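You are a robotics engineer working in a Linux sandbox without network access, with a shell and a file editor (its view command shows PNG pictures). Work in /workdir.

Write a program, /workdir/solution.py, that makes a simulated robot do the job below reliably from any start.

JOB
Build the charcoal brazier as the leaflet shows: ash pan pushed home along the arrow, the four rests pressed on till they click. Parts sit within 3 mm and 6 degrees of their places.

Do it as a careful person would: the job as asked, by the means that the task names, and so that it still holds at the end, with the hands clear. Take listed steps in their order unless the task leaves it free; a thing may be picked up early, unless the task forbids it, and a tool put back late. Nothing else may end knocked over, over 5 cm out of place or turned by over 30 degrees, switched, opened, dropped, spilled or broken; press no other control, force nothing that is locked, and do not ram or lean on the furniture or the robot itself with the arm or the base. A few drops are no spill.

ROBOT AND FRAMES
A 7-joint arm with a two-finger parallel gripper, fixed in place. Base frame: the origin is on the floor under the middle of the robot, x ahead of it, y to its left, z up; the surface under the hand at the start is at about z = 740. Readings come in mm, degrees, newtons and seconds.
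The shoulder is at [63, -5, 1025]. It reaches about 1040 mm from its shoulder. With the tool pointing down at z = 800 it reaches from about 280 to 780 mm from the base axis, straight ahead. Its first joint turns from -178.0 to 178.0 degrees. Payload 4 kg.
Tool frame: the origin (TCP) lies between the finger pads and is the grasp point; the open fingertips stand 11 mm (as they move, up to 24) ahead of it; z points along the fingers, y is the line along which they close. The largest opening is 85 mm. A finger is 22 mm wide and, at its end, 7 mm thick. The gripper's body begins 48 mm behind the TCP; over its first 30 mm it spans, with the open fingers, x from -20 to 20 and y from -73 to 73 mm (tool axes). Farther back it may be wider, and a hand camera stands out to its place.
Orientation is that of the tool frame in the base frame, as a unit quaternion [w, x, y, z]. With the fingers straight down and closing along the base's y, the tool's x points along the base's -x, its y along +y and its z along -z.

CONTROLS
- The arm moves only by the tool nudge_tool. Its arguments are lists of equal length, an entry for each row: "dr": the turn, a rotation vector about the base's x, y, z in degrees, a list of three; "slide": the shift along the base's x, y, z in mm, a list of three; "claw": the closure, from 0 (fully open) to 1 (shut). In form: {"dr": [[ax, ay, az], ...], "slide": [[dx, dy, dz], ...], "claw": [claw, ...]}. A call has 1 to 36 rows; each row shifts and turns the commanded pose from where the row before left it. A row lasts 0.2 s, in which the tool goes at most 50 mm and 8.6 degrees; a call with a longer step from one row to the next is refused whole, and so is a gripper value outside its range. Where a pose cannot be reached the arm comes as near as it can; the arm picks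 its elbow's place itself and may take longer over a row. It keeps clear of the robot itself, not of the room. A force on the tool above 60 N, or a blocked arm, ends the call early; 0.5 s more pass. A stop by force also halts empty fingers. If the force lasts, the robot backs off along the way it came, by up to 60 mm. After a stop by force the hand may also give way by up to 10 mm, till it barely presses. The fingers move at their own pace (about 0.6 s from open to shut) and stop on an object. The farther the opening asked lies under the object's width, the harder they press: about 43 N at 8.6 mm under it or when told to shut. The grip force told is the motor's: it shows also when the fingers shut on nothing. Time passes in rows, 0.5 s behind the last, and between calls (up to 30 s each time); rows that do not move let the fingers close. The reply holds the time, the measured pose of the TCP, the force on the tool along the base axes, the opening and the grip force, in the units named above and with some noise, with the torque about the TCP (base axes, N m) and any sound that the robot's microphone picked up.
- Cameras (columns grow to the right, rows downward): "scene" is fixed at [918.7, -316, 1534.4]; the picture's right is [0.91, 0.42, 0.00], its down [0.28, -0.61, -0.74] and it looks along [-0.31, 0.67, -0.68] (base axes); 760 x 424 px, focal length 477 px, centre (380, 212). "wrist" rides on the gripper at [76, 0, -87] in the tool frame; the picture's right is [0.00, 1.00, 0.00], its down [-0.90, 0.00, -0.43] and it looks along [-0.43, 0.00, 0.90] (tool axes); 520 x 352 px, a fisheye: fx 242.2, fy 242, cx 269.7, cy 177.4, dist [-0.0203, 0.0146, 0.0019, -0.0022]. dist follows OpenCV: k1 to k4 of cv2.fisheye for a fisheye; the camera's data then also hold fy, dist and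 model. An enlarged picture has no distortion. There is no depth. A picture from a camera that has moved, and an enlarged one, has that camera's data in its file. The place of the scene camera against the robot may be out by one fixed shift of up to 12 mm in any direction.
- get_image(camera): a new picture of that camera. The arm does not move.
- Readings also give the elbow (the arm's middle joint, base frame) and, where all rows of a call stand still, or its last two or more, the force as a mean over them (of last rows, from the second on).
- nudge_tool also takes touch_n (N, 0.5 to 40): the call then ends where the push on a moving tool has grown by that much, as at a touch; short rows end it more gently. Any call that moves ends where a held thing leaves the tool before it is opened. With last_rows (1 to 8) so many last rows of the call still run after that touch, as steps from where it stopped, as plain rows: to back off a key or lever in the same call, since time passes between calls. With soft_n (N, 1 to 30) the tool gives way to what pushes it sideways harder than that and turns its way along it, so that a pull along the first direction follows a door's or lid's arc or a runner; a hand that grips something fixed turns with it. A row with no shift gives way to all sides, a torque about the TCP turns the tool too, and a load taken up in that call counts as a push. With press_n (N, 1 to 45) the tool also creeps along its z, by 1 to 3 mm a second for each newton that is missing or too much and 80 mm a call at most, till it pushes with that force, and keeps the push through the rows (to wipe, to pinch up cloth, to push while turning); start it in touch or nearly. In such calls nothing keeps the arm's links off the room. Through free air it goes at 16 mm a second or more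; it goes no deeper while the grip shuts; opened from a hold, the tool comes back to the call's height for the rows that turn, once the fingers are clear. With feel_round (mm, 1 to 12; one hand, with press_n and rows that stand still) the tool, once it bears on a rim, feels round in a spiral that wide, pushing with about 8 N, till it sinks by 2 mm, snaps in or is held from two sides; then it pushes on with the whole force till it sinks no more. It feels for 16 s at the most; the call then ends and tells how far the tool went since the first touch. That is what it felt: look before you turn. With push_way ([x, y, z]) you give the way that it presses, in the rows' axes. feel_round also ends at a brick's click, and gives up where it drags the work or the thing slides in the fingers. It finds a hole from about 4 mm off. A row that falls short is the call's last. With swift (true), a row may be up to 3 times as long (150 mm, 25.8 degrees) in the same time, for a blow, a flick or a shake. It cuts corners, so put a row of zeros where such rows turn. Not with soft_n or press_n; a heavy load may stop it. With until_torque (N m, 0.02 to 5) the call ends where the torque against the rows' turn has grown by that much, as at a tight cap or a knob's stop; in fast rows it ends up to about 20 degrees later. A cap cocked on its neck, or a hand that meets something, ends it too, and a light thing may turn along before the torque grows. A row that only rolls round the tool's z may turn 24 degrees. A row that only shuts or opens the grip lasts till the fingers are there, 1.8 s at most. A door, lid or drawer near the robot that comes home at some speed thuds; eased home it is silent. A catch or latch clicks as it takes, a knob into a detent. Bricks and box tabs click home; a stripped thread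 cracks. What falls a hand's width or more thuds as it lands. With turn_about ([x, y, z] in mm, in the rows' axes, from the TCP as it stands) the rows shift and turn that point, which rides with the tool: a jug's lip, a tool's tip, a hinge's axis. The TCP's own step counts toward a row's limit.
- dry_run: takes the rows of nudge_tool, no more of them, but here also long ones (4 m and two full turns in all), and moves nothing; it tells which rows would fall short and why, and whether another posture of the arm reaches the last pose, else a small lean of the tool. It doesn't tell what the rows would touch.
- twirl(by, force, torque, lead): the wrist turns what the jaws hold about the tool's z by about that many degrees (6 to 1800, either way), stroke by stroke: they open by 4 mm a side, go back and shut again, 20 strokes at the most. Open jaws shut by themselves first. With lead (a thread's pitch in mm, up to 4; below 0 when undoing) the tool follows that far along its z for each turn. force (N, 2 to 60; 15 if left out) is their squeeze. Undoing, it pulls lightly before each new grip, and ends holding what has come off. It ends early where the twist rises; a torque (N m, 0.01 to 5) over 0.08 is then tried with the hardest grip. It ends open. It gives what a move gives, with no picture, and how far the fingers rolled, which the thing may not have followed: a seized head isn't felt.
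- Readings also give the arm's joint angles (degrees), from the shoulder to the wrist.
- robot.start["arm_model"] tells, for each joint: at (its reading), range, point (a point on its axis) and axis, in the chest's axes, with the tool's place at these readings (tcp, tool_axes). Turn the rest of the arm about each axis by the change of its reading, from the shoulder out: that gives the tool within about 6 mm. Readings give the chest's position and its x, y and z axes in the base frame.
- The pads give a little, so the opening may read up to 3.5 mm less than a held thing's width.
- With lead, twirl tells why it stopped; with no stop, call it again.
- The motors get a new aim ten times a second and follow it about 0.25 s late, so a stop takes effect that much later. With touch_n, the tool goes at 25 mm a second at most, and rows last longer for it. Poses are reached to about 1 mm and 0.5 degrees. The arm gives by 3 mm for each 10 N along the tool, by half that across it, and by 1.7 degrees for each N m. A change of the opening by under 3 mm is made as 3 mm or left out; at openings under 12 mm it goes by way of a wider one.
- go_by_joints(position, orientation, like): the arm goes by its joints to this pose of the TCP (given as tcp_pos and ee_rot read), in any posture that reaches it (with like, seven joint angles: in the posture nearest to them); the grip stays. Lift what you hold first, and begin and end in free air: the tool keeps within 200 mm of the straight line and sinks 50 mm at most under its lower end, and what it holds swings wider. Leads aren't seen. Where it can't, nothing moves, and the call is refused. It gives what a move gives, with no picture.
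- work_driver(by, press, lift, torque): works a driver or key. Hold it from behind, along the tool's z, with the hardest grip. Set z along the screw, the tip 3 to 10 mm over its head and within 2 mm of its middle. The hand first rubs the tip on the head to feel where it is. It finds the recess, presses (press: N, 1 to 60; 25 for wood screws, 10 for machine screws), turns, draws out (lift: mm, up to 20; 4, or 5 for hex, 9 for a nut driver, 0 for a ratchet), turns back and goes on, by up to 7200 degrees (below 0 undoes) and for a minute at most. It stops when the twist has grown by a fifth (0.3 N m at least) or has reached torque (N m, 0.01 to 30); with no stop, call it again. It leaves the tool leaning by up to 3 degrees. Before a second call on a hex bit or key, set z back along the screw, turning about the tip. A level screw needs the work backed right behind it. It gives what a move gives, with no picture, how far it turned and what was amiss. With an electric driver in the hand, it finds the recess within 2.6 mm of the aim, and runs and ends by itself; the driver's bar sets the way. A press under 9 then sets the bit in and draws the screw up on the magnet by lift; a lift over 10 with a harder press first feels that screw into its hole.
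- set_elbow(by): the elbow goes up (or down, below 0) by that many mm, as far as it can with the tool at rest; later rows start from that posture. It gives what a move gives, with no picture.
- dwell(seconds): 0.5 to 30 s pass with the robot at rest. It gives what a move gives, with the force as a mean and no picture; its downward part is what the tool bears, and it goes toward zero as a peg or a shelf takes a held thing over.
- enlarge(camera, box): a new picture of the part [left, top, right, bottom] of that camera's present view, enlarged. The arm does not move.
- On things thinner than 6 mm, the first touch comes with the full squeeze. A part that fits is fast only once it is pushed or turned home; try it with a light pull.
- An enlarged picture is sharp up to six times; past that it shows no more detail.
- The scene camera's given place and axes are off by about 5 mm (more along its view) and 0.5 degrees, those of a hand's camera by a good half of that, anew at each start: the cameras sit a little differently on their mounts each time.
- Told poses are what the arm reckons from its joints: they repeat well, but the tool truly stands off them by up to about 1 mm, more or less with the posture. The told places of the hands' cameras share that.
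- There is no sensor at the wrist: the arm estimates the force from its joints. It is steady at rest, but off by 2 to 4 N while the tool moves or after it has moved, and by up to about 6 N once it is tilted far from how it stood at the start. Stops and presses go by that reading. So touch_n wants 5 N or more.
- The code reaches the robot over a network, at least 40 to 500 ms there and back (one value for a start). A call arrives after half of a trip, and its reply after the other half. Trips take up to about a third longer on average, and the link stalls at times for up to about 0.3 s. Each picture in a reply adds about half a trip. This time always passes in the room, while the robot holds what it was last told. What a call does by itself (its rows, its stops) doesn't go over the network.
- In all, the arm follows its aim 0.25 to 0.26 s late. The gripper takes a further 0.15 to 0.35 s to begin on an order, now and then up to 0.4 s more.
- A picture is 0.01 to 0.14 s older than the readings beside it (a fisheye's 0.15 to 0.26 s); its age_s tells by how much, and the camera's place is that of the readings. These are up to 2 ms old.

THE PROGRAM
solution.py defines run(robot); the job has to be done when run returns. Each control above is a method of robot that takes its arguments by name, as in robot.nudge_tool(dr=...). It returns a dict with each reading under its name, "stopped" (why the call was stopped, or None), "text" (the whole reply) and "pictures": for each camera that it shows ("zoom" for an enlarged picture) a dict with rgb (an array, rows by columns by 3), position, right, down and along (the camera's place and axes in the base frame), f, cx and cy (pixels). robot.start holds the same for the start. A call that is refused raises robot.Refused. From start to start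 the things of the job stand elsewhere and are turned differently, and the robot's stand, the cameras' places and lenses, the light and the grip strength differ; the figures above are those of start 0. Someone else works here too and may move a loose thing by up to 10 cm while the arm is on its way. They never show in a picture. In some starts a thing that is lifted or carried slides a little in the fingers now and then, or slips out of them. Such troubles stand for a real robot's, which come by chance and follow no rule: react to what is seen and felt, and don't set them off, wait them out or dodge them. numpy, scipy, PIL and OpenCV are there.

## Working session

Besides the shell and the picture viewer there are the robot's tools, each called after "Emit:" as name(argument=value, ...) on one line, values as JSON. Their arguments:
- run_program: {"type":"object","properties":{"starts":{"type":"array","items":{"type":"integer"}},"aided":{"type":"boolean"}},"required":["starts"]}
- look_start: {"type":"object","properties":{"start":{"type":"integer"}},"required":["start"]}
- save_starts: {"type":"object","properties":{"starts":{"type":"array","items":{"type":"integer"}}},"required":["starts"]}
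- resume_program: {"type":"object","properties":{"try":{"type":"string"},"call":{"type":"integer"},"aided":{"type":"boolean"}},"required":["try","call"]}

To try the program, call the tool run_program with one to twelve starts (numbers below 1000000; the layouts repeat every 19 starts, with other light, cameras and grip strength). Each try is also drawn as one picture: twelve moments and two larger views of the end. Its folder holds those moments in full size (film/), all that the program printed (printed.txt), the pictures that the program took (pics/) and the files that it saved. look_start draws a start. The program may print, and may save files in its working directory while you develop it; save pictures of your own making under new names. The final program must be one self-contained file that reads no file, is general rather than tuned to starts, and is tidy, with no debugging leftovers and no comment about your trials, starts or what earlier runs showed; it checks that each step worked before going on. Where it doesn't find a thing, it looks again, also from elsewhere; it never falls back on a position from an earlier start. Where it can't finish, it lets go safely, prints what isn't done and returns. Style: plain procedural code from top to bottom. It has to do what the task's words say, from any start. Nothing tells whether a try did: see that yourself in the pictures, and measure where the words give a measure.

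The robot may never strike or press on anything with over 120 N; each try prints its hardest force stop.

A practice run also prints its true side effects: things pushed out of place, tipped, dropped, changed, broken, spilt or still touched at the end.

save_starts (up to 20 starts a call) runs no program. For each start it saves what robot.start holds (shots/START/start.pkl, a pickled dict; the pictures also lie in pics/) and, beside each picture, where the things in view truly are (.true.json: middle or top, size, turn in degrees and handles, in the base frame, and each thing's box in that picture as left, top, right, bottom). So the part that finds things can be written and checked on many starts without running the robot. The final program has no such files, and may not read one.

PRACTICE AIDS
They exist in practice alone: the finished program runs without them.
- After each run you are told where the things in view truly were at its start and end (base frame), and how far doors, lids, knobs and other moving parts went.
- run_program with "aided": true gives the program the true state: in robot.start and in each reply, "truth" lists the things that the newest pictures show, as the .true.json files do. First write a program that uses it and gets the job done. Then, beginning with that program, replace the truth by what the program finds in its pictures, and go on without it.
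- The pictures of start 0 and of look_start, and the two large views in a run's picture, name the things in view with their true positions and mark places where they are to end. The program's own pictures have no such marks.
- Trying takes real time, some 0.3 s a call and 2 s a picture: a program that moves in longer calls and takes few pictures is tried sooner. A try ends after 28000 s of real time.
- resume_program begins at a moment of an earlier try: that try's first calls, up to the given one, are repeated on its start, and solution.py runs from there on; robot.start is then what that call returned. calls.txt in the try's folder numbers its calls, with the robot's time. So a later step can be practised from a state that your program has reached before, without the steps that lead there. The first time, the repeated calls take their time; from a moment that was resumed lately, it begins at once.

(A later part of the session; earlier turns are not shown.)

```bash
cd /workdir; cat dev/p6_plan.py; cat dev/wrap.py; cat dev/lib.py; cat dev/lg.sh dev/sum.sh dev/mk.sh
```

```text
# ---------------------------------------------------------------- choosing grips and places

# Setting a thing aside is as much bother as sliding the frame this far.
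BOTHER = {"grate": 180, "bowl": 280, "griddle": 280, "pan": 400}


def way_to(kind, site, frame):
    """The poses through which a part comes to a site on the frame, from the last back to the first."""
    way = [frame @ P for P in PAN_WAY[::-1]] if kind == "pan" else [frame @ site]
    return way + [raised(way[-1], h) for h in (30, max(52, TABLE + 150 - way[-1][2, 3]))]


def alike(kind, site):
    """The turns of a site that give the same result."""
    return [site @ flat(0, 0, 0, a) for a in range(0, 360, PERIOD[kind] or 30)]


def skid(start, goal, grip):
    """How far the frame's far corner has to skid sideways when it is slid by a post.

    The frame follows its post like a trailer, and the fingers can twist it only a little.
    """
    D = inv(start) @ goal
    turn = np.radians(yaw_of(D))
    way = complex(*D[:2, 3]) * np.exp(-0.5j * turn) / np.sinc(turn / (2 * np.pi))
    return abs((way / complex(*unit(grip.pose[:2, 3]))).imag - 94 * turn) + 10 * abs(turn)


def arc(start, goal, t):
    """The pose a share t along the even, level arc between two poses."""
    turn = np.radians(yaw_of(inv(start) @ goal)) + 1e-6
    way = complex(*(goal - start)[:2, 3]) * np.expm1(1j * turn * t) / np.expm1(1j * turn)
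    return shifted(start @ flat(0, 0, 0, np.degrees(turn * t)), (way.real, way.imag, 0))


def best_plan(thing, start, ways, lifting=True):
    """The best grip to take a thing at start and bring it along one of the ways, with the loose things in its way."""
    grips = [grip for grip in GRIPS[thing.kind]
             if grip.lifts == lifting and (thing is not S.frame or skid(start, ways[0][0], grip) < 32)]
    holds = np.array([grip.pose for grip in grips]).reshape(-1, 1, 4, 4)
    takes = np.array([raised(start @ flat(0, 0, h), up) for h, up in ((0, 0), (25, 0), (50, 0), (50, 40))]) @ holds
    brings = np.array(ways) @ holds[:, None]
    swing = abs(wrap(bearing(brings[:, :, 0, :3, 1]) - bearing(takes[:, :1, :3, 1])))
    costs = (strain(takes) + [grip.cost for grip in grips])[:, None] + strain(brings) + swing / 400
    near = others(*whole(thing)[1])
    beside = [t for t in near if ways[0][0][2, 3] < TABLE + 1 or not (t in (S.frame, S.rack) or t.state == "built")]
    if thing.kind == "pan" and in_the_way(SHAPES["pan"], [raised(start, h) for h in (15, 30)], built(), 0):
        return None     # it is caught under the front

    @lru_cache(None)
    def met_taking(g):
        return (in_the_way(hand_shape(grips[g].opening), takes[g], near, 3.5)
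                or in_the_way(finger_shape(grips[g].width), takes[g, :1], near, 2))

    best, price = SimpleNamespace(cost=np.inf), 6 if lifting else 14    # the price of having to set a thing aside
    for g, w in zip(*np.unravel_index(np.argsort(costs, axis=None), costs.shape)):
        if costs[g, w] >= best.cost:
            break
        if not all(map(is_light, met_taking(g))) or costs[g, w] + price * len(met_taking(g)) >= best.cost:
            continue
        hand = hand_shape(grips[g].opening)
        met = met_taking(g) + in_the_way(hand, brings[g, w], near, 3.5)
        met += in_the_way(SHAPES[thing.kind], ways[w], beside, 7 if lifting else 11)
        blockers = list(dict.fromkeys(met))
        cost = costs[g, w] + price * len(blockers)
        lowest = min(put(T, hand.skin)[:, 2].min() for T in (takes[g, 0], brings[g, w, 0]))
        if all(map(is_light, blockers)) and cost < best.cost and lowest > TABLE + 2:
            sweep = [(hand, [*takes[g], *brings[g, w]]), (SHAPES[thing.kind], ways[w])]
            best = SimpleNamespace(act=carry if lifting else slide, cost=cost, grip=grips[g], way=ways[w],
                                   blockers=blockers, sweep=sweep)
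    return best if best.cost < np.inf else None


def is_light(thing):
    return thing.state in ("loose", "astray") and thing.kind not in ("frame", *FACES) and not thing.stuck


def on_table(kind, T):
    feet = footprint(kind, T)
    return (feet > S.table[0] - 5).all() and (feet < S.table[1] + 5).all()


def places_near(thing, turns, far=750):
    """Other poses on the table for a thing, the nearest first, each with the length of the move."""
    m, low = SHAPES[thing.kind], laid_flat(thing.kind, thing.pose)
    shifts = [d * heading(a) for d in range(25, far, 25) for a in range(0, 360, 15 if d < 200 else 6)]
    moves = [(np.linalg.norm(d) + abs(turn) * m.high[0] / 70, d, turn) for d in [np.zeros(3), *shifts] for turn in turns]
    for length, d, turn in sorted(moves, key=lambda option: option[0])[1:]:
        T = shifted(low @ flat(0, 0, 0, turn), d)
        if on_table(thing.kind, T):
            yield length, T


def plan_shift(thing, goal):
    """How to bring a thing to another place on the table: lifted if it can be, else slid or dragged."""
    plan = best_plan(thing, thing.pose, [[raised(goal, h) for h in (0, 30, 90)]])
    if plan or thing.state == "astray" or thing.kind == "toppled rest":
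        return plan or plan_drag(thing, goal)
    distance, angle = apart(thing.pose, goal)
    way = [arc(goal, thing.pose, t) for t in np.linspace(0, 1, int(distance / 30 + angle / 15) + 2)[:-1]]
    return best_plan(thing, thing.pose, [way], lifting=False)


def plan_drag(thing, goal):
    """How to drag a fallen part to a goal, with the shut fingers pressed on it."""
    m, near, start, hand = SHAPES[thing.kind], others(thing), thing.pose, hand_shape(0)
    change = put(goal, m.middle) - put(start, m.middle)
    way = change * (1, 1, 0)
    steps = np.linspace(0, 1, int(np.linalg.norm(way) / 10) + 2)[1:, None] * way
    lows = [shifted(goal, d - way) for d in steps]
    props = in_the_way(m, [shifted(goal, (0, 0, h) - way) for h in (0, 10)], near, 5)
    beneath = in_the_way(m, [shifted(goal, -way)], [t for t in props if t.kind in RESTS], -0.5)
    beside = [t for t in near if t not in props]
    met = in_the_way(m, [shifted(raised(start, 4), d) for d in steps], [t for t in near if t not in beneath], -0.5)
    met += in_the_way(m, lows, beside, 5)
    if not all(map(is_light, met)):
        return None
    for aside in [np.zeros(3)] + [28 * heading(a) for a in range(0, 360, 60)]:
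        below = put(start, m.middle) * (1, 1, 0) + aside + (0, 0, TABLE - 1)
        height = 1000 * cover(put(inv(start), [below]), put(inv(start), below + (0, 0, 1000)), m.solids)[0]
        if not height or put(inv(S.edge), below + way)[1] < 12:
            continue
        places = [pose(below + (0, 0, height) + d) for d in [(0, 0, 0), change + (0, 0, 6), (0, 0, 50), *steps[::-3]]]
        paths = np.array(places) @ PRESSES[:, None]
        costs = strain(paths) + 4 * PRESSES[:, 2, 2]
        for path in paths[np.argsort(costs)[:np.isfinite(costs).sum()]]:
            blockers = list(dict.fromkeys(met + in_the_way(hand, path, beside, 4) + in_the_way(hand, path, props, 1)))
            if all(map(is_light, blockers)):
                return SimpleNamespace(act=drag, tool=path[0], shift=way, goal=goal, blockers=blockers,
                                       sweep=[(hand, path), (m, lows)])
    return None


def plan_scoop(panel, start, goals):
    """How to scoop up a panel that lies at start, and stand it at one of the goals."""
    m, near, grips = SHAPES[panel.kind], others(panel), scoops(panel.kind)
    if not goals:
        return None
    props, hand = in_the_way(m, [start], near, 2), hand_shape(grips[0].opening)
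    paths = start @ np.array([grip.path for grip in grips])
    ways = np.array([[raised(T, h) for h in (0, 30, 90)] for T in goals])
    brings = ways @ np.array([grip.pose for grip in grips])[:, None, None]
    efforts = np.where(brings[:, :, 0, 2, 2] < -0.9, strain(brings), np.inf)
    costs = efforts.min(1) + strain(paths) + [grip.cost for grip in grips]
    costs[grounded(hand, paths[:, 1]) | grounded(hand, paths[:, 2])] = np.inf
    best = SimpleNamespace(cost=np.inf)
    for g in np.argsort(costs):
        if costs[g] >= best.cost:
            break
        poses = [raised(T, 5) for T in start @ grips[g].tipped]
        blockers = list(dict.fromkeys(in_the_way(hand, paths[g], near, 1.5) + in_the_way(m, poses, near, -0.5)))
        cost = costs[g] + sum(20 if t in props else 6 for t in blockers) + 2 * bool(in_the_way(hand, paths[g], near, 4))
        if all(map(is_light, blockers)) and cost < best.cost:
            best = SimpleNamespace(act=scoop, cost=cost, grip=grips[g], way=ways[efforts[g].argmin()], path=paths[g],
                                   blockers=blockers, sweep=[(hand, paths[g]), (m, poses)])
    return best if best.cost < np.inf else None


def stands(panel):
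    """The poses in which a panel can stand in its slot of the rack: on any edge, and facing either way."""
    return [S.rack.pose @ panel.site @ R @ pose((0, 0, half), (0, turn, 0)) @ flat(0, 0, -45)
            for R in QUARTERS[::2] for turn, half in ((0, 45), (90, 68), (180, 45), (270, 68))]


def plan_rerack(panel, takeable):
    """How to stand a fallen panel in the rack, such that it can be taken from there.

    A panel that lies on top of something may have to be dragged first, till an edge juts out.
    """
    goals = [T for T in stands(panel) if takeable(T)]
    ways = [[raised(T, h) for h in (0, 30, 90)] for T in goals]
    plan = ways and (best_plan(panel, panel.pose, ways) or plan_scoop(panel, panel.pose, goals))
    if plan:
        return plan
    plans = []
    for d, a in product((25, 45, 70), range(0, 360, 30)):
        T = shifted(panel.pose, d * heading(a))
        beyond = put(T, SHAPES[panel.kind].middle) + 15 * heading(a)
        borne = any(hidden(np.array([beyond - (0, 0, 12)]), beyond, SHAPES[t.kind], t.pose)[0] for t in others(panel))
        if borne and (step := plan_drag(panel, T)) and (then := plan_scoop(panel, T, goals)):
            plans.append((then.cost + 6 * len(step.blockers) + d / 20, step))
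    return min(plans, key=lambda option: option[0])[1] if plans else plan_to_edge(panel, goals)


def plan_to_edge(panel, goals):
    """The next drag on a fallen panel's way to the table's edge, where it is to jut out for a finger to get under it."""
    m, low = SHAPES[panel.kind], laid_flat(panel.kind, panel.pose)
    heavy = [t for t in others(panel) if not is_light(t)]
    (left, _), (right, back) = S.table
    cells = box(np.arange(left, right, 25), np.arange(15, back, 25), (0,))
    shifts = (put(S.edge, cells) - put(low, m.middle)) * (1, 1, 0)
    lengths = np.linalg.norm(shifts, axis=1)
    tolls, to_go = np.full((2, len(cells)), np.inf)
    for k, d in enumerate(shifts):
        met, tools = in_the_way(m, [shifted(low, d)], others(panel), 8), pose(put(low, m.middle) + d) @ PRESSES
        tools = tools[strain(tools[:, None]) < 2][:12]
        if lengths[k] > 12 and all(map(is_light, met)) and not all(in_the_way(hand_shape(0), [T], heavy, 6) for T in tools):
            tolls[k] = 30 * len(met)
            if cells[k, 1] == 15 and (then := plan_scoop(panel, shifted(low, d), goals)):
                to_go[k] = 20 * then.cost
    steps = np.linalg.norm(cells[:, None] - cells, axis=2)
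    steps[steps > 40] = np.inf
    for _ in range(80):
        to_go = np.minimum(to_go, tolls + (steps + to_go).min(1))
    to_go += 1000 * (to_go > to_go[lengths < 40].min(initial=np.inf))   # a drag has to bring it nearer, if any can
    best = SimpleNamespace(cost=np.inf)
    for k in np.argsort(to_go):
        if to_go[k] < best.cost and lengths[k] < 190 and (plan := plan_drag(panel, shifted(low, shifts[k]))):
            plan.cost = to_go[k] + 150 * len(plan.blockers)
            best = plan if plan.cost < best.cost else best
    if best.cost == np.inf:
        panel.lost = panel.pose
        raise Trouble(f"the {panel.kind} lies where the fingers can't get hold of it")
    return best


def plan_righting(rest, T):
    """How to stand up a rest that lies toppled at a pose."""
    if abs(T[2, 3] - TABLE) > 0.1:
        return None
    stands = [flat(*T[:3, 3], yaw) @ inv(ON_ITS_SIDE) for yaw in ANY_WAY]
    return best_plan(rest, T, [[raised(stand, h) for h in (0, 30, 90)] for stand in stands])


def plan_elsewhere(thing, suits=lambda T: True, sweep=()):
    """How to bring a thing to the nearest free place that suits and is clear of some shapes at their poses."""
    best, m = None, SHAPES[thing.kind]
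    for room, squeeze in ((25, 0), (10, 300)):
        for length, T in places_near(thing, (0, 45, -45, 90, -90) if PERIOD[thing.kind] else (0,)):
            if best and length + squeeze > best.cost:
                break
            if in_the_way(m, [T], others(thing), room) or any(touching(*swept, m, T, room + 13) for swept in sweep):
                continue
            plan = suits(T) and plan_shift(thing, T)
            if plan:
                plan.cost = length + squeeze + 200 * len(plan.blockers) + 60 * (plan.act is drag)
                best = plan if not best or plan.cost < best.cost else best
    if not best:
        thing.stuck, thing.lost = True, thing.pose if thing.upset else None
        raise Trouble(f"there is no better place for the {thing.kind}")
    return best


def free_place():
    """The nearest free pose on the table at which the held thing can be set down."""
    for _, T in places_near(S.held, (0, 60, -60)):
        tool = T @ inv(S.grip)
        if strain([tool]) < np.inf and not any(in_the_way(m, [tool @ G], others(), 25) for m, G in burden()):
            return T
    return S.held.pose


def workable(frame):
    """Whether every part can be put on the frame at this pose, clear of the rack and the leaflet."""
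    fixed = [t for t in others() if t.state in ("fixed", "racked")]
    if in_the_way(SHAPES["pan"], [frame @ P for P in PAN_WAY], fixed, 8):
        return False
    if not any(push_fits(push, frame, fixed) for push in PUSHES):
        return False
    for kind, site in STEPS:
        way = way_to(kind, site, frame)
        grips = [grip for grip in GRIPS[kind] if grip.lifts and (grip.pose[1, 2] > 0.1 if kind == "pan" else grip.lean <= 24)]
        tools = np.array(way) @ np.array([grip.pose for grip in grips])[:, None]
        if all(in_the_way(hand_shape(grips[g].opening), tools[g], fixed, 6) for g in np.flatnonzero(strain(tools) < np.inf)):
            return False
    return True


def push_fits(push, frame, things):
    tools = [frame @ flat(0, y, z) @ push for y, z in ((-90, 80), (-90, 18), (-27, 18))]
    return strain(tools) < np.inf and not in_the_way(hand_shape(0), tools, things, 3.5)


def plan_frame():
    """How to slide the frame to the nearest pose at which it can be built on, with room for error."""
    best, m = None, SHAPES["frame"]
    fixed = [t for t in others() if t.state in ("fixed", "racked")]
    light = [t for t in others() if is_light(t) and t.kind != "pan"]
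    for length, T in places_near(S.frame, range(-180, 180, 15), 300):
        if best and length > best.cost:
            break
        outward = 12 * heading(bearing(T[:3, 3] - SHOULDER))
        if in_the_way(m, [T], fixed, 25) or not all(workable(shifted(T, outward) @ flat(0, 0, 0, a)) for a in (-6, 6)):
            continue
        plan = plan_shift(S.frame, T)
        if plan:
            plan.blockers += [t for t in in_the_way(m, [T], light, 35) if t.kind in RESTS and t not in plan.blockers]
            later = in_the_way(SHAPES["pan"], [T @ P for P in PAN_WAY], light, 10)
            plan.cost = length + sum(BOTHER.get(t.kind, 130) for t in plan.blockers + later)
            best = plan if not best or plan.cost < best.cost else best
    if not best:
        raise Trouble("there is no place where the frame can be built on")
    return best




# ================================================================ DEV WRAPPER
import pickle, time, traceback
np.set_printoptions(precision=1, suppress=True, linewidth=200)
LOG = open("log.txt", "w")
SHOTS = []
TRUTH = {"t": []}
def P(*a):
    print("%5.0f" % S.reply.get("time_s", -1), *a, file=LOG, flush=True)
def true_pose(t):
    """nearest truth entry -> error of bbox centre in base axes, yaw error, tilt"""
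    return None
def terr(kind, T):
    b = put(T, SHAPES[kind].skin); c = put(T, (0, 0, 0)) ; mid = put(T, (SHAPES[kind].low + SHAPES[kind].high) / 2)
    ts = [a for a in TRUTH["t"] if a["name"].split()[-1] == kind.split()[-1]]
    if not ts: return "-"
    a = min(ts, key=lambda a: np.linalg.norm(np.subtract(a["centre"], mid)))
    return "err %s yaw %.1f truetilt %s esttilt %.1f" % (mid - a["centre"], wrap(yaw_of(T) - a["yaw"], PERIOD[kind] or 1e-3), a.get("tilt"), tilt_of(T))
class Spy:
    def __init__(s, r): s.r = r; s.Refused = r.Refused; s.start = r.start; s.n = 0
    def __getattr__(s, name):
        def call(**k):
            s.n += 1
            r = getattr(s.r, name)(**k)
            if name == "enlarge":
                TRUTH["t"] = r.get("truth") or []
                z = dict(r["pictures"]["zoom"], tool=S.tool, gap=S.gap, mount=S.mount, truth=TRUTH["t"], grip=getattr(S, "grip", None), held=S.held and S.held.kind,
                         things=[(t.kind, t.state, t.pose, t.site) for t in S.things], call=s.n)
                z["rgb"] = cv2.imencode(".png", z["rgb"])[1]
                SHOTS.append(z)
            elif name == "go_by_joints":
                P("    #%d" % s.n, "go_by_joints", S.reply["joint angles"], "->", r["joint angles"], r["stopped"])
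            elif name == "nudge_tool":
                if (r["joint angles"][5] < 0) != (S.reply["joint angles"][5] < 0): P("    #%d" % s.n, "FLIP", S.reply["joint angles"], r["joint angles"])
                if "out of reach" in r["text"]: P("    #%d" % s.n, "REACH", r["joint angles"], r["text"].split("out of reach")[1][:130].replace("\n", " "))
                if r["stopped"] or r.get("heard") or "touch_n" in k or "press_n" in k or VERBOSE:
                    P("    #%d" % s.n, "rows", len(k["dr"]), "tcp", np.array(r["tcp_pos"]), "F", np.array(r["contact_force"]), "gap", r["finger_gap"], "touch", k.get("touch_n"), (r["stopped"] or "")[:60], r.get("heard") or "")
            return r
        return call
VERBOSE = False
def _trace(name, after=None, before=None):
    f = globals()[name]
    def g(*a, **k):
        if before: P(name, before(*a, **k))
        try:
            r = f(*a, **k)
        except Trouble as e:
            if not getattr(e, "seen", 0): P("!!", name, "#%d" % S.robot.n, e); e.seen = 1
            raise
        if after: P("  " + name, after(r, *a, **k))
        return r
    globals()[name] = g
_fit = fit
def fit(m, T, views, spread, axes=None, blinds=(), trim=None):
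    r = _fit(m, T, views, spread, axes, blinds, trim); S.shares = (getattr(S, "shares", []) + [round(r[1], 2)])[-25:]; S.lastfit = r[0]; return r
def sh(): 
    s, S.shares = getattr(S, "shares", []), []
    return "pic%d share %s" % (len(SHOTS) - 1, s[-3:] if len(s) < 25 else max(s))
def six(D): return np.r_[D[:3, 3], turn_of(D)]
_trace("take_stock", lambda r: "\n" + "\n".join("        %s %s %s" % (t.kind, polar(t.pose)[:2], terr(t.kind, t.pose)) for t in S.things) + " mount %s" % six(inv(mount_of(S.lens, S.home)) @ S.mount))
_trace("install", before=lambda k, s: "======== %s #%d" % (k, S.robot.n))
_trace("confirm", lambda r, t, *v: "%s %s %s %s" % (t.kind, r, sh(), terr(t.kind, t.pose)))
_trace("spot", lambda r, t, v, a: "%s %s %s %s" % (t.kind, r, sh(), terr(t.kind, t.pose)))
_trace("grasp", lambda r, t, g: "%s %s gap %.1f lean %d j1-az %.0f j2.. %s F %.0f" % (t.kind, r, S.gap, g.lean, S.reply["joint angles"][0] - bearing(wrist_of(S.tool)), np.round(S.reply["joint angles"][1:]).astype(int), S.reply["gripper_force"]))
_trace("shift", before=lambda t, p: "#%d %s %s %s blockers %s" % (S.robot.n, t.kind, p.act.__name__, "%.0fmm %.0fdeg" % apart(t.pose, p.way[0]) if hasattr(p, "way") else getattr(p, "shift", ""), [b.kind for b in p.blockers]))
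_trace("make_room", before=lambda p, f: "#%d %s" % (S.robot.n, [b.kind for b in p.blockers]))
_trace("find_fallen", lambda r, t: "%s %s %s" % (t.kind, t.state, terr(t.kind, t.pose)), lambda t: "#%d pic%d" % (S.robot.n, len(SHOTS)))
_trace("settle", lambda r, t, T: "%s %s %s at %s %s" % (t.kind, t.state, sh(), put(t.pose, SHAPES[t.kind].middle), terr(t.kind, t.pose)))
_gauge = gauge
def true_grip():
    """true pose of the held thing's middle in the tool's axes against the pose as taken"""
    k = S.held.kind; m = SHAPES[k]; mid = (m.low + m.high) / 2; T = S.tool @ S.first
    ts = [a for a in TRUTH["t"] if a["name"].split()[-1] == k.split()[-1]]
    if not ts: return ""
    a = min(ts, key=lambda a: np.linalg.norm(np.subtract(a["centre"], put(T, mid))))
    return "TRUEoff %s" % ((a["centre"] - put(T, mid)) @ S.tool[:3, :3])
def gauge(view=None):
    try: _gauge(view)
    finally: S.held and P("  gauge", sh(), "moved", six(S.grip @ inv(S.first)), terr(S.held.kind, S.tool @ S.grip), true_grip())
_grasp = grasp
def grasp(t, g):
    S.first = inv(g.pose); return _grasp(t, g)
_close_on = close_on
def close_on(t, g):
    S.first = inv(g.pose)
    try: _close_on(t, g)
    finally: t.kind in FACES and t.state == "astray" and P("  close_on gap", S.gap, "tool tilt %.0f" % (180 - tilt_of(S.tool)), "at", g.pose[:3, 3])
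_trace("find_pin", lambda r, site: "%s off %s" % (sh(), (r @ S.grip - S.frame.pose @ site)[:2, 3]))
_trace("feel", lambda r, *a, **k: "short %.1f" % r)
_trace("sits", lambda r, part, site: "%s %s off %s | %s" % (r, sh(), six(inv(S.frame.pose @ site) @ S.lastfit), terr(part.kind, S.lastfit)))
for _n in ("seek", "recover", "push_home", "line_up", "set_down", "put_in_rack"): _trace(_n, before=lambda *a: "#%d" % S.robot.n)
for _n in ("move", "calibrate", "plan_elsewhere", "plan_frame", "plan_rerack"): _trace(_n)
_run = run
def run(robot):
    S.reply = robot.start
    try:
        _run(Spy(robot))
    except Exception:
        traceback.print_exc(); traceback.print_exc(file=LOG)
    finally:
        P("END"); pickle.dump(SHOTS, open("shots.pkl", "wb"))
import pickle,glob,sys,time,json
src=''.join(open(f).read() for f in sorted(glob.glob('/workdir/dev/p[0-9]_*.py')))
exec(compile(src,'SRC','exec'))
sys.path.insert(0,'/workdir/dev')
from mont import mont
np.set_printoptions(precision=2,suppress=True,linewidth=200)
FINGER_SOLIDS=9
SURVEYS=sorted(glob.glob('/workdir/runs/01[12]_start*/survey.pkl'),key=lambda f:int(f.split('start')[1].split('/')[0]))
def load(f):
    n=int(f.split('start')[1].split('/')[0]); shots=pickle.load(open(f,'rb')); S.mount=mount_of(shots[0],shots[0]['tool']); V=[]; truth=[]
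    for z in shots:
        S.tool=z['tool']; S.gap=z['gap']; v=view_of(z); v.rgb=z['rgb']; V.append(v)
        for t in z['truth']:
            if not any(np.linalg.norm(np.subtract(t['centre'],u['centre']))<5 for u in truth): truth.append(t)
    T={}
    for t in truth: T.setdefault(t['name'].split()[-1],[]).append(flat(*t['centre'][:2],740,t['yaw']))
    p=np.mean([t[:3,3] for t in T['front']+T['wall']],0); T['rack']=[flat(*p,yaw_of(T['front'][0]))]
    return n,V,T
def draw(m,T,v,blinds=(),im=None):
    im=v.rgb.copy() if im is None else im
    P,pull,prof=edge_profiles(m,T,v,blinds,3)
    if len(P):
        o,w=nearest_edges(prof)
        for q,oo,ww in zip(project(v,P)[0],o,w): cv2.circle(im,tuple((q*16).astype(int)),12,(0,255,0) if ww>.3 and abs(oo)<1 else (255,0,255),-1,cv2.LINE_AA,4)
    return im
def err(P,G,k): 
    D=inv(G)@P; return np.r_[P[:3,3]-G[:3,3],wrap(yaw_of(D),PERIOD[k] or 1e-3)]
def shots(run):
    Z=pickle.load(open(glob.glob('/workdir/runs/%s/shots.pkl'%run)[0],'rb'))
    if 'mount' not in Z[0]:
        S.mount=mount_of(Z[0],Z[0]['tool'])
        for z in Z: z['mount']=S.mount
        V=[state(z) for z in Z[5:8]]; T=Z[8]['things'][0][2]
        T,_=fit(SHAPES['frame'],T,V,(3,3,0,0,0,2),trim=(3.5,3.5,3.5,.3,.3,.3)); T,sh=fit(SHAPES['frame'],T,V,(1,1,0,0,0,.5),trim=(1,1,1,.2,.2,.2))
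        print('recal',run,T[:2,3],sh,S.mount[:3,3])
        for z in Z: z['mount']=S.mount
    return Z
def state(z):
    """restore the program's state at a logged picture, give its view"""
    z=dict(z,rgb=cv2.imdecode(z['rgb'],1)); S.tool,S.gap,S.mount,S.grip=z['tool'],z['gap'],z['mount'],z['grip']; S.things=[]; S.held=S.frame=S.rack=None
    for k,st,T,site in z['things']:
        t=add_thing(k,T,st); t.site=site
        if k=='frame': S.frame=t
        if k=='rack': S.rack=t
    if z['held']: S.held=min((t for t in S.things if t.kind==z['held'] and t.state!='built'),key=lambda t:np.linalg.norm((t.pose-S.tool@S.grip)[:2,3]))
    v=view_of(z); v.rgb=z['rgb']; v.truth=z['truth']; return v
_s=pickle.load(open('/workdir/shots/0/start.pkl','rb')); S.clicked=False; S.held=None; note(_s); S.lens=_s['pictures']['wrist']
def tru(v,kind,near):
    return min((a for a in v.truth if a['name'].split()[-1]==kind),key=lambda a:np.linalg.norm(np.subtract(a['centre'],near[:3])))
def crop(im,v,p,half,K):
    u=project(v,np.array(p,float))[0]; h=half*v.f/project(v,np.array(p,float))[1]; s=K/(2*h)
    return cv2.warpAffine(im,np.array([[s,0,K/2-s*u[0]],[0,s,K/2-s*u[1]]]),(K,K),flags=cv2.INTER_CUBIC),(lambda q:(q-u)*s+K/2)
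def overlay(m,T,v,half,K=520,blinds=(),c=None):
    im,f=crop(v.rgb,v,put(T,m.points.mean(0) if c is None else c),half,K); P,pull,prof=edge_profiles(m,T,v,blinds,3)
    if len(P):
        o,w=nearest_edges(prof)
        for q,oo,ww in zip(f(project(v,P)[0]),o,w): cv2.circle(im,tuple((q*16).astype(int)),20,(0,255,0) if ww>.3 and abs(oo)<1 else (255,0,255),-1,cv2.LINE_AA,4)
    return im
#!/bin/sh
# compact log: lg.sh RUN [from] [to]
sed -n "${2:-1},${3:-9999}p" /workdir/runs/$1/log.txt | grep -v "^        " | sed 's/truetilt/tt/; s/esttilt/et/; s/share //; s/  */ /g; s/\[ /[/g; s/ \]/]/g; s/stopped in row/STOP/; s/: the force on the tool changed.*as/ touch/' | cut -c1-170
#!/bin/sh
# sum.sh PREFIX : the unusual lines of each log
for d in /workdir/runs/$1*; do echo "== $(basename $d) $(tail -1 $d/log.txt) $(grep -c 'grasp .* True' $d/log.txt) grasps, $(grep -o ' F [0-9]*$' $d/log.txt | head -1) $(tail -1 $d/printed.txt | cut -c1-150)"
/workdir/dev/lg.sh $(basename $d) | grep "!!\|REACH\|FLIP\|go_by\|sits False\|spot .* False\|confirm .* False\|toppled\|Error\|shift\|make_room\|settle\|thud\|STOP.*force on\|seek" | cut -c1-${2:-130} | head -${3:-14}; done
#!/bin/sh
# mk.sh [dev]
cd /workdir; cat dev/p[0-9]_*.py > solution.py
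[ "$1" = dev ] && cat dev/wrap.py >> solution.py
python -c "import ast;ast.parse(open('solution.py').read())"
```

```bash
cd /workdir; ls runs/059_start120; tail -40 runs/059_start120/log.txt | cut -c1-220; cat runs/059_start120/printed.txt | tail -20
```

```text
calls.txt
film
film.png
log.txt
pics
printed.txt
shots.pkl
solution.py
  625   grasp rest True gap 25.6 lean 0 j1-az 7 j2.. [ 51  13  82 -13  48 108] F 27
  627   gauge pic77 share [0.83, 0.82] moved [-0.4 -0.5 -0.  -0.2  0.  -0.2] - 
  633   confirm frame True pic78 share [0.59] -
  636   gauge pic79 share [0.81, 0.74] moved [-0.3 -0.5 -0.1 -0.1 -0.3 -0.1] - 
  636   find_pin pic79 share 0.77 off [ 0.7 -1.5]
  638     #395 rows 6 tcp [444.  345.2 880.1] F [ 0.6 -0.2  3.6] gap 25.6 touch 13.0  
  639   feel short 2.2
  639     #396 rows 10 tcp [443.2 345.5 876.2] F [-8.5 -7.5 34.2] gap 24.8 touch None  snap
  647 install ======== rest #398
  651   confirm rest True pic80 share [0.79] -
  658   spot rest True pic81 share [0.76, 0.72] -
  660     #409 rows 9 tcp [303.8 764.9 768.7] F [0.6 0.5 1.3] gap 43.9 touch 13.0  
  662   feel short -0.1
  664   grasp rest True gap 25.9 lean 24 j1-az 9 j2.. [ 70  29  46 -27  45  -3] F 27
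  666   gauge pic82 share [0.82, 0.82] moved [ 0.4 -0.3  0.   0.3 -0.   0. ] - 
  674   confirm frame True pic83 share [0.71] -
  676   gauge pic84 share [0.82, 0.81] moved [ 0.2 -0.4  0.1  0.2 -0.1 -0. ] - 
  676   find_pin pic84 share 0.95 off [ 1.  -1.4]
  678     #422 rows 7 tcp [583.  288.7 882.6] F [-0.6 -0.5  4.7] gap 25.9 touch 13.0  
  680   feel short 1.9
  680     #423 rows 10 tcp [583.1 289.5 878.5] F [-9.4 -4.8 33.3] gap 25.6 touch None  
  689     #428 rows 4 tcp [581.3 288.2 907.7] F [-0.2 -0.3  6.3] gap 0.0 touch 13.0  
  690   feel short 3.6
  690     #429 rows 10 tcp [581.6 288.1 906.3] F [-13.7  -9.   45.1] gap 0.0 touch None  snap
  694 install ======== griddle #430
  698   confirm griddle True pic85 share [0.69] -
  705   spot griddle True pic86 share [0.74, 0.74] -
  706     #441 rows 9 tcp [665.6 191.5 768.3] F [0.9 0.5 2.6] gap 24.0 touch 13.0  
  708   feel short -1.2
  710   grasp griddle True gap 5.2 lean 0 j1-az 9 j2.. [ 60  21  63 -20  60  60] F 26
  712   gauge pic87 share [0.74, 0.74] moved [-0.9 -0.6 -0.3 -1.3  0.5  0.3] - 
  712 line_up #445
  718   confirm frame True pic88 share [0.52] -
  721   gauge pic89 share [0.76, 0.76] moved [-1.  -0.5 -0.1 -1.3  0.5  0.2] - 
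  722     #454 rows 6 tcp [448.6 425.9 902.5] F [ 1.2 -1.3  2.4] gap 5.2 touch 13.0  
  724   feel short 2.4
  730   confirm frame True pic90 share [0.68] -
  730   sits True pic90 share [0.86] off [ 0.4 -2.6  0.5 -0.5 -0.1  0.5] | -
  730 recover #459
  730 END
Trying again: the grate has left the fingers
The brazier is built.
```

```bash
cd /workdir; for d in runs/052* runs/054* runs/059* runs/044* runs/045*; do echo "$(basename $d): $(awk '/install ========/{k=$4} /sits /{ if (k=="griddle"||k=="bowl"||k=="grate"||k=="pan") {s=$0; sub(/.*off /,"",s); sub(/\|.*/,"",s); gsub(/[][]/,"",s); split(s,a," "); printf "%s(%s %s %s) ", substr(k,1,4), a[1],a[2],a[3]} }' $d/log.txt)"; done
```

```text
052_start104: pan(1.1 0.3 -1.5) bowl(0.9 1. -0.3) grat(0.6 0.2 -0.) grid(1. 1.2 0.3) 
052_start105: pan(0. -0.1 0.5) bowl(0.8 0.3 -1.) grat(-0.4 1.2 1.4) grid(1.3 -0.9 -0.1) 
052_start106: pan(0.4 0.1 -0.6) bowl(-0.6 -0.4 -0.) grat(0.3 0.4 0.4) grid(-1. -0.2 0.2) 
052_start107: pan(-0.1 0.3 -1.6) bowl(0.8 -0.6 -0.5) grat(-0.1 -0.2 0.4) grid(-0.7 1.2 -0.) 
052_start90: pan(-0.2 0.4 -0.6) bowl(-0.7 0.7 -0.4) grat(-0.3 -0.3 1.2) 
052_start91: pan(-0.3 0.1 -0.8) bowl(-0.8 -0.5 -0.2) grat(1. 0.4 0.3) grid(0.4 1.2 0.6) 
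052_start93: pan(1.5 -0. -1.) bowl(0.4 -0.6 -0.9) grat(1.2 0. 2.) grat(0.7 1.2 2.) grat(0.5 0.6 1.6) grid(0.2 0.4 -0.3) 
052_start95: pan(-1.3 -0.1 -1.2) bowl(-0.5 -0.6 -0.2) grat(0.5 -0.3 0.4) grid(1.8 -1.3 0.2) 
054_start108: pan(-0.8 0.3 -0.1) bowl(0.4 -0.6 -0.6) grat(1.1 1.3 1.5) grat(-0.8 0.7 1.9) grid(-0.6 -1. -0.) 
054_start109: pan(-0.7 0.3 -0.5) bowl(-1.3 0.2 -0.7) grat(-1. 0.5 0.9) grid(-1. 0.1 -0.4) 
054_start110: pan(1.2 0.1 -0.1) bowl(1. -0.2 -0.9) grat(1.6 0.2 1.4) grat(-0.6 1.1 1.8) grid(0.8 0.4 -0.2) 
054_start111: pan(-0.8 0.1 -1.2) bowl(0.2 -0.6 -0.6) grat(-0.6 0.3 0.3) grid(0.2 0.1 -0.1) 
054_start112: pan(0.5 0.5 -1.2) bowl(0.4 0.9 0.) grat(-0.1 1. 0.5) grid(-1.7 -0.9 -0.1) 
054_start113: pan(0.1 0.3 -1.) bowl(0.7 -0.9 -0.4) grat(-0.1 -0.2 0.7) grid(1.3 -1. 0.) 
054_start114: 
054_start115: pan(-1.4 0.2 -1.2) bowl(0.7 0.4 -0.5) grat(-0.2 -0.4 1.1) grid(-0.4 -1.2 -0.1) 
059_start116: pan(0.9 -0.1 -0.7) bowl(0.1 -0.4 -0.9) grat(-0.4 -0.1 1.5) grid(-0.2 -1.7 -0.4) 
059_start117: pan(0.9 0.4 -1.3) bowl(1.1 -1. -0.1) grat(0.6 -0.2 -0.3) grid(1.7 -0.5 0.4) 
059_start118: pan(-1. -0.3 -0.9) bowl(0.1 1. -1.) grat(0.3 -0.4 1.4) grid(1.6 0.3 -0.3) 
059_start119: pan(-0.2 0.5 -2.3) bowl(-0.9 0.8 -0.1) grat(-0.3 0.1 -0.4) grid(0.6 -1.4 0.1) 
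059_start120: pan(1.8 0.3 -1.2) bowl(0.6 -1.2 -0.1) grat(1. -0.3 0.4) grid(0.4 -2.6 0.5) 
059_start121: pan(-0.7 -0.3 -0.8) bowl(0.6 -0.8 -0.7) grat(0.4 -0.5 0.1) grid(1.4 -0.5 -0.3) 
059_start122: pan(0.2 0.5 -2.) bowl(0.1 -0. -0.1) grat(-0.3 -0.2 0.1) grid(1.4 0.3 0.) 
059_start123: pan(1.3 -0. -0.5) bowl(0.8 1. -1.1) grat(1.1 0.6 1.3) grid(0.2 2. -0.1) 
044_start69: pan(-1.1 0.5 -1.4) bowl(1.2 0.9 0.) grat(0.5 -0.3 -0.8) grid(-2.3 -0.5 0.3) 
044_start70: pan(-0.3 0.5 -1.3) bowl(0.4 -0.8 -0.7) grat(1.2 0.1 0.6) grid(-1. -1.4 -0.1) 
044_start71: pan(0.8 0.4 -0.8) bowl(-0.5 0.9 -0.5) grat(-0.2 0.2 0.3) grid(-0.8 -0.3 -0.1) 
044_start72: pan(-0.5 0.4 -2.5) bowl(0.3 0.4 -0.1) grat(-0.6 -0.8 -0.7) grid(0.1 1. 0.1) 
044_start73: pan(0.3 0.5 -1.2) bowl(1.2 -1.1 -0.2) grat(-0.6 -0.4 0.9) grid(1.3 -0.9 0.1) 
044_start74: pan(-0.9 -0.3 -1.4) bowl(-1.1 1.2 -0.3) grat(-0. 0.6 0.6) grid(1.8 -1. 0.1) 
044_start75: pan(1.3 0.5 -1.7) bowl(-0.8 -0.5 -0.2) grat(-0.2 -0.1 -0.) grid(-0.2 -0.5 0.1) 
044_start76: pan(-1.1 -0.3 0.5) bowl(0.2 0.2 -0.1) grat(1.4 0.4 -0.5) grid(0.7 0.5 0.) 
045_start77: pan(0.4 0.1 -0.5) bowl(0.8 0.2 -0.2) grat(-0.5 -0.2 1.5) grid(-0.7 -0.1 0.6) 
045_start78: pan(-0.1 0.4 -1.3) bowl(0.7 0.9 -0.2) grat(0.5 -0.2 0.5) grid(0.2 0.2 -0.1) 
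045_start79: pan(0.1 0.3 -1.) bowl(-0.8 1.1 -0.1) grat(-0.5 -0.1 2.1) grat(0. -0.5 2.) grid(-1.3 1. -0.1) 
045_start80: pan(-0.7 0.5 -0.4) bowl(-0.2 0.1 -0.5) grat(0.1 -0.3 2.) grat(-0.6 -0.3 1.8) grid(0.4 -0.4 0.7) 
045_start81: pan(-1. -0.3 -1.6) bowl(-0.1 -0.7 -0.7) grat(-0. 0.3 1.4) grid(0. 1.1 0.3) 
045_start82: pan(1.1 -0.2 -1.1) bowl(-0.8 -0.1 -0.2) grat(-0.2 -0.3 1.9) grid(-1.2 -1.1 0.3) 
045_start83: pan(0.3 -0.3 -1.1) bowl(0. 0. -0.2) grat(0.5 0.2 1.8) grid(0.7 0.3 0.2) 
045_start84: pan(1.7 0.4 -1.4) bowl(0.3 0.9 -0.1) grat(-0.1 -0.1 0.6) grid(-0.4 -2. 0.2) 
```

```bash
cd /workdir; for r in 059_start119 059_start121 059_start122; do echo == $r; dev/lg.sh $r | grep -B9 -A6 '!!' | cut -c1-150 | head -60; done
```

```text
== 059_start119
 672 spot frame False pic78 [0.09] -
 672 seek #393
 679 spot frame True pic79 [0.3, 0.22, 0.14] -
 684 confirm frame False pic80 [0.43] -
 684 spot frame True pic80 [0.45, 0.45] -
 688 confirm frame False pic81 [0.42] -
 688 spot frame True pic81 [0.43, 0.44] -
 693 confirm frame False pic82 [0.42] -
 693 spot frame True pic82 [0.44, 0.44] -
 693 !! line_up #406 the frame can't be made out
 693 recover #406
 693 set_down #406
 700 #409 rows 8 tcp [554.5 -385.1 776.1] F [-0.8 1.3 0.3] gap 5.6 touch 13.0 STOP 8 touch much a 
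 703 feel short 10.2
 708 install ======== griddle #412
 711 confirm griddle True pic83 [0.72] -
== 059_start121
 367 confirm rest True pic39 [0.71] -
 374 spot bowl True pic40 [0.83, 0.43, 0.83] -
 376 #200 rows 9 tcp [481.3 512.2 819.] F [0.6 1.6 -0.5] gap 24.1 touch 13.0 
 379 feel short -0.7
 381 grasp bowl True gap 4.1 lean 12 j1-az 6 j2.. [52 12 70 -12 47 3] F 33
 384 gauge pic41 [0.8, 0.81] moved [0.8 0.4 1.1 1.2 -0.1 -0.1] - 
 384 line_up #204
 391 confirm frame True pic42 [0.7] -
 395 gauge pic43 [0.33, 0.34] moved [0.8 0.4 1.1 1.2 -0.1 -0.1] - 
 395 !! line_up #211 the bowl has slid too far in the fingers
 395 recover #211
 395 set_down #211
 402 #214 rows 7 tcp [480.7 513.6 826.5] F [-1.4 0.8 5.8] gap 4.1 touch 13.0 
 404 feel short 6.4
 410 install ======== bowl #217
 414 confirm bowl True pic44 [0.87] -
--
 460 confirm grate True pic50 [0.97] -
 460 confirm rest True pic50 [0.72] -
 469 spot grate True pic51 [0.61, 0.59, 0.87] -
 471 #255 rows 9 tcp [770. -244.1 774.1] F [1.4 0.1 0.5] gap 38.1 touch 13.0 
 474 feel short -0.7
 476 grasp grate True gap 15.9 lean 12 j1-az 6 j2.. [69 22 42 -26 61 21] F 36
 479 gauge pic52 [0.71, 0.7] moved [-0.7 -0.1 -0.2 -0.2 0.5 0.1] - 
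 479 line_up #259
 479 #260 rows 7 tcp [769.1 -244.8 895.7] F [1. 1.1 -1.] gap 0.0 touch None STOP 5: the held thing left the tool; the commande 
 481 !! move #260 the grate has left the fingers
 481 recover #260
 484 install ======== grate #262
 484 find_fallen #262 pic53
 521 settle grate loose pic58 0.9 at [767.3 -247. 756.] -
 543 confirm grate True pic59 [0.92] -
 543 find_fallen grate loose -
--
 651 confirm rest True pic72 [0.6] -
 651 confirm rest True pic72 [0.61] -
 651 confirm rest True pic72 [0.66] -
 658 spot rest True pic73 [0.93, 0.93] -
 660 #353 rows 8 tcp [359.6 396.8 766.9] F [0.6 1.8 0.9] gap 44.4 touch 13.0 
 663 feel short 0.0
 665 grasp rest True gap 25.5 lean 0 j1-az -4 j2.. [46 -6 96 7 39 -29] F 35
 668 gauge pic74 [0.82, 0.8] moved [0.6 -0. 0.4 -0.3 -0.5 -0.1] - 
 671 #359 rows 11 tcp [463.1 202.9 926.] F [1.6 -0.1 -0.2] gap 0.0 touch None STOP 7: the held thing left the tool; the commande thud
 673 !! move #359 the rest has left the fingers
 673 recover #359
 675 install ======== rest #360
 675 find_fallen #360 pic75
 687 confirm frame True pic77 [0.68] -
 687 spot toppled rest True pic77 [0.45, 0.43, 0.0] -
 705 spot toppled rest True pic80 0.63 -
--
 840 #447 rows 10 tcp [582.8 149.8 875.7] F [-7.4 -1.3 32.2] gap 25.9 touch None snap
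 847 install ======== rest #449
 852 confirm rest True pic93 [0.61] -
 860 spot rest True pic94 [0.91, 0.91] -
 862 #460 rows 8 tcp [394.1 477.5 766.3] F [1.1 1.3 0.5] gap 44.0 touch 13.0 
 864 feel short -0.0
 866 grasp rest True gap 25.5 lean 0 j1-az -1 j2.. [54 -2 76 2 51 4] F 36
 869 gauge pic95 [0.83, 0.83] moved [-0.1 0.1 -0.1 0.2 -0.5 -0.] - 
 869 #465 rows 7 tcp [394.2 477.4 900.3] F [1.7 -0.3 0.3] gap 0.0 touch None STOP 6: the held thing left the tool; the commande 
== 059_start122
 323 confirm frame True pic40 [0.85] -
 323 sits True pic40 [0.89] off [0.2 0.5 -2. 1.6 0.3 0.3] | -
 323 install ======== bowl #203
 327 confirm bowl True pic41 [0.91] -
 333 spot bowl True pic42 [0.77, 0.77] -
 334 #213 rows 9 tcp [310.4 523.1 818.7] F [-0.2 0.8 0.5] gap 24.0 touch 13.0 
 336 feel short 0.3
 337 grasp bowl True gap 4.0 lean 0 j1-az -2 j2.. [49 -4 74 3 57 62] F 18
 340 gauge pic43 [0.31, 0.32] moved [0. 0. 0. 0. 0. 0.] - 
 340 !! install #217 the bowl has slid too far in the fingers
 340 recover #217
 340 set_down #217
 341 #219 rows 7 tcp [310.8 523.4 822.5] F [0.2 1. -1.9] gap 4.0 touch 13.0 STOP 7 touch much a 
 343 feel short 6.1
 347 install ======== bowl #222
 350 confirm bowl True pic44 [0.91] -
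--
 387 confirm rest True pic50 [0.89] -
 387 confirm rest True pic50 [0.66] -
 393 spot grate True pic51 [0.59, 0.52, 0.83] -
 395 #260 rows 9 tcp [606.3 -48. 772.4] F [-0.5 -0.5 1.8] gap 38.0 touch 13.0 
 397 feel short -0.2
 398 grasp grate True gap 16.0 lean 0 j1-az 15 j2.. [51 27 85 -27 50 25] F 21
 401 gauge pic52 [0.82, 0.83] moved [-0.2 0.5 0.5 0.1 0.4 0.4] - 
 401 line_up #264
 401 #265 rows 7 tcp [606.3 -46.9 906.2] F [1.1 -0.5 -1.4] gap 0.0 touch None STOP 6: the held thing left the tool; the commande 
 403 !! move #265 the grate has left the fingers
 403 recover #265
 405 install ======== grate #267
 405 find_fallen #267 pic53
 436 settle grate loose pic58 0.94 at [600.8 -51.5 756.] -
 452 confirm griddle True pic59 [0.8] -
 452 confirm grate True pic59 [0.96] -
--
 492 install ======== rest #321
 496 confirm rest False pic67 [0.53] -
 496 spot rest True pic67 [0.62, 0.54] -
 503 spot rest True pic68 [0.86, 0.86] -
 504 #331 rows 8 tcp [112.8 537.4 767.] F [0.7 0.6 0.6] gap 44.5 touch 13.0 
 506 feel short 0.0
 508 grasp rest True gap 25.5 lean 0 j1-az 3 j2.. [49 5 86 -5 45 -20] F 21
 510 gauge pic69 [0.78, 0.79] moved [-0.1 0.1 0.2 0.1 -0.3 0.] - 
 510 #336 rows 7 tcp [112.6 536.9 917.5] F [0.7 0.4 -1.9] gap 0.0 touch None STOP 7: the held thing left the tool; the commande thud
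 512 !! move #336 the rest has left the fingers
 512 recover #336
 513 install ======== rest #337
 513 find_fallen #337 pic70
 525 spot toppled rest True pic72 [0.45, 0.42, 0.0] -
 538 settle toppled rest loose pic75 [0.0, 0.0, 0.74] at [200.2 549.7 753.] -
 550 confirm toppled rest True pic76 [0.7] -
```

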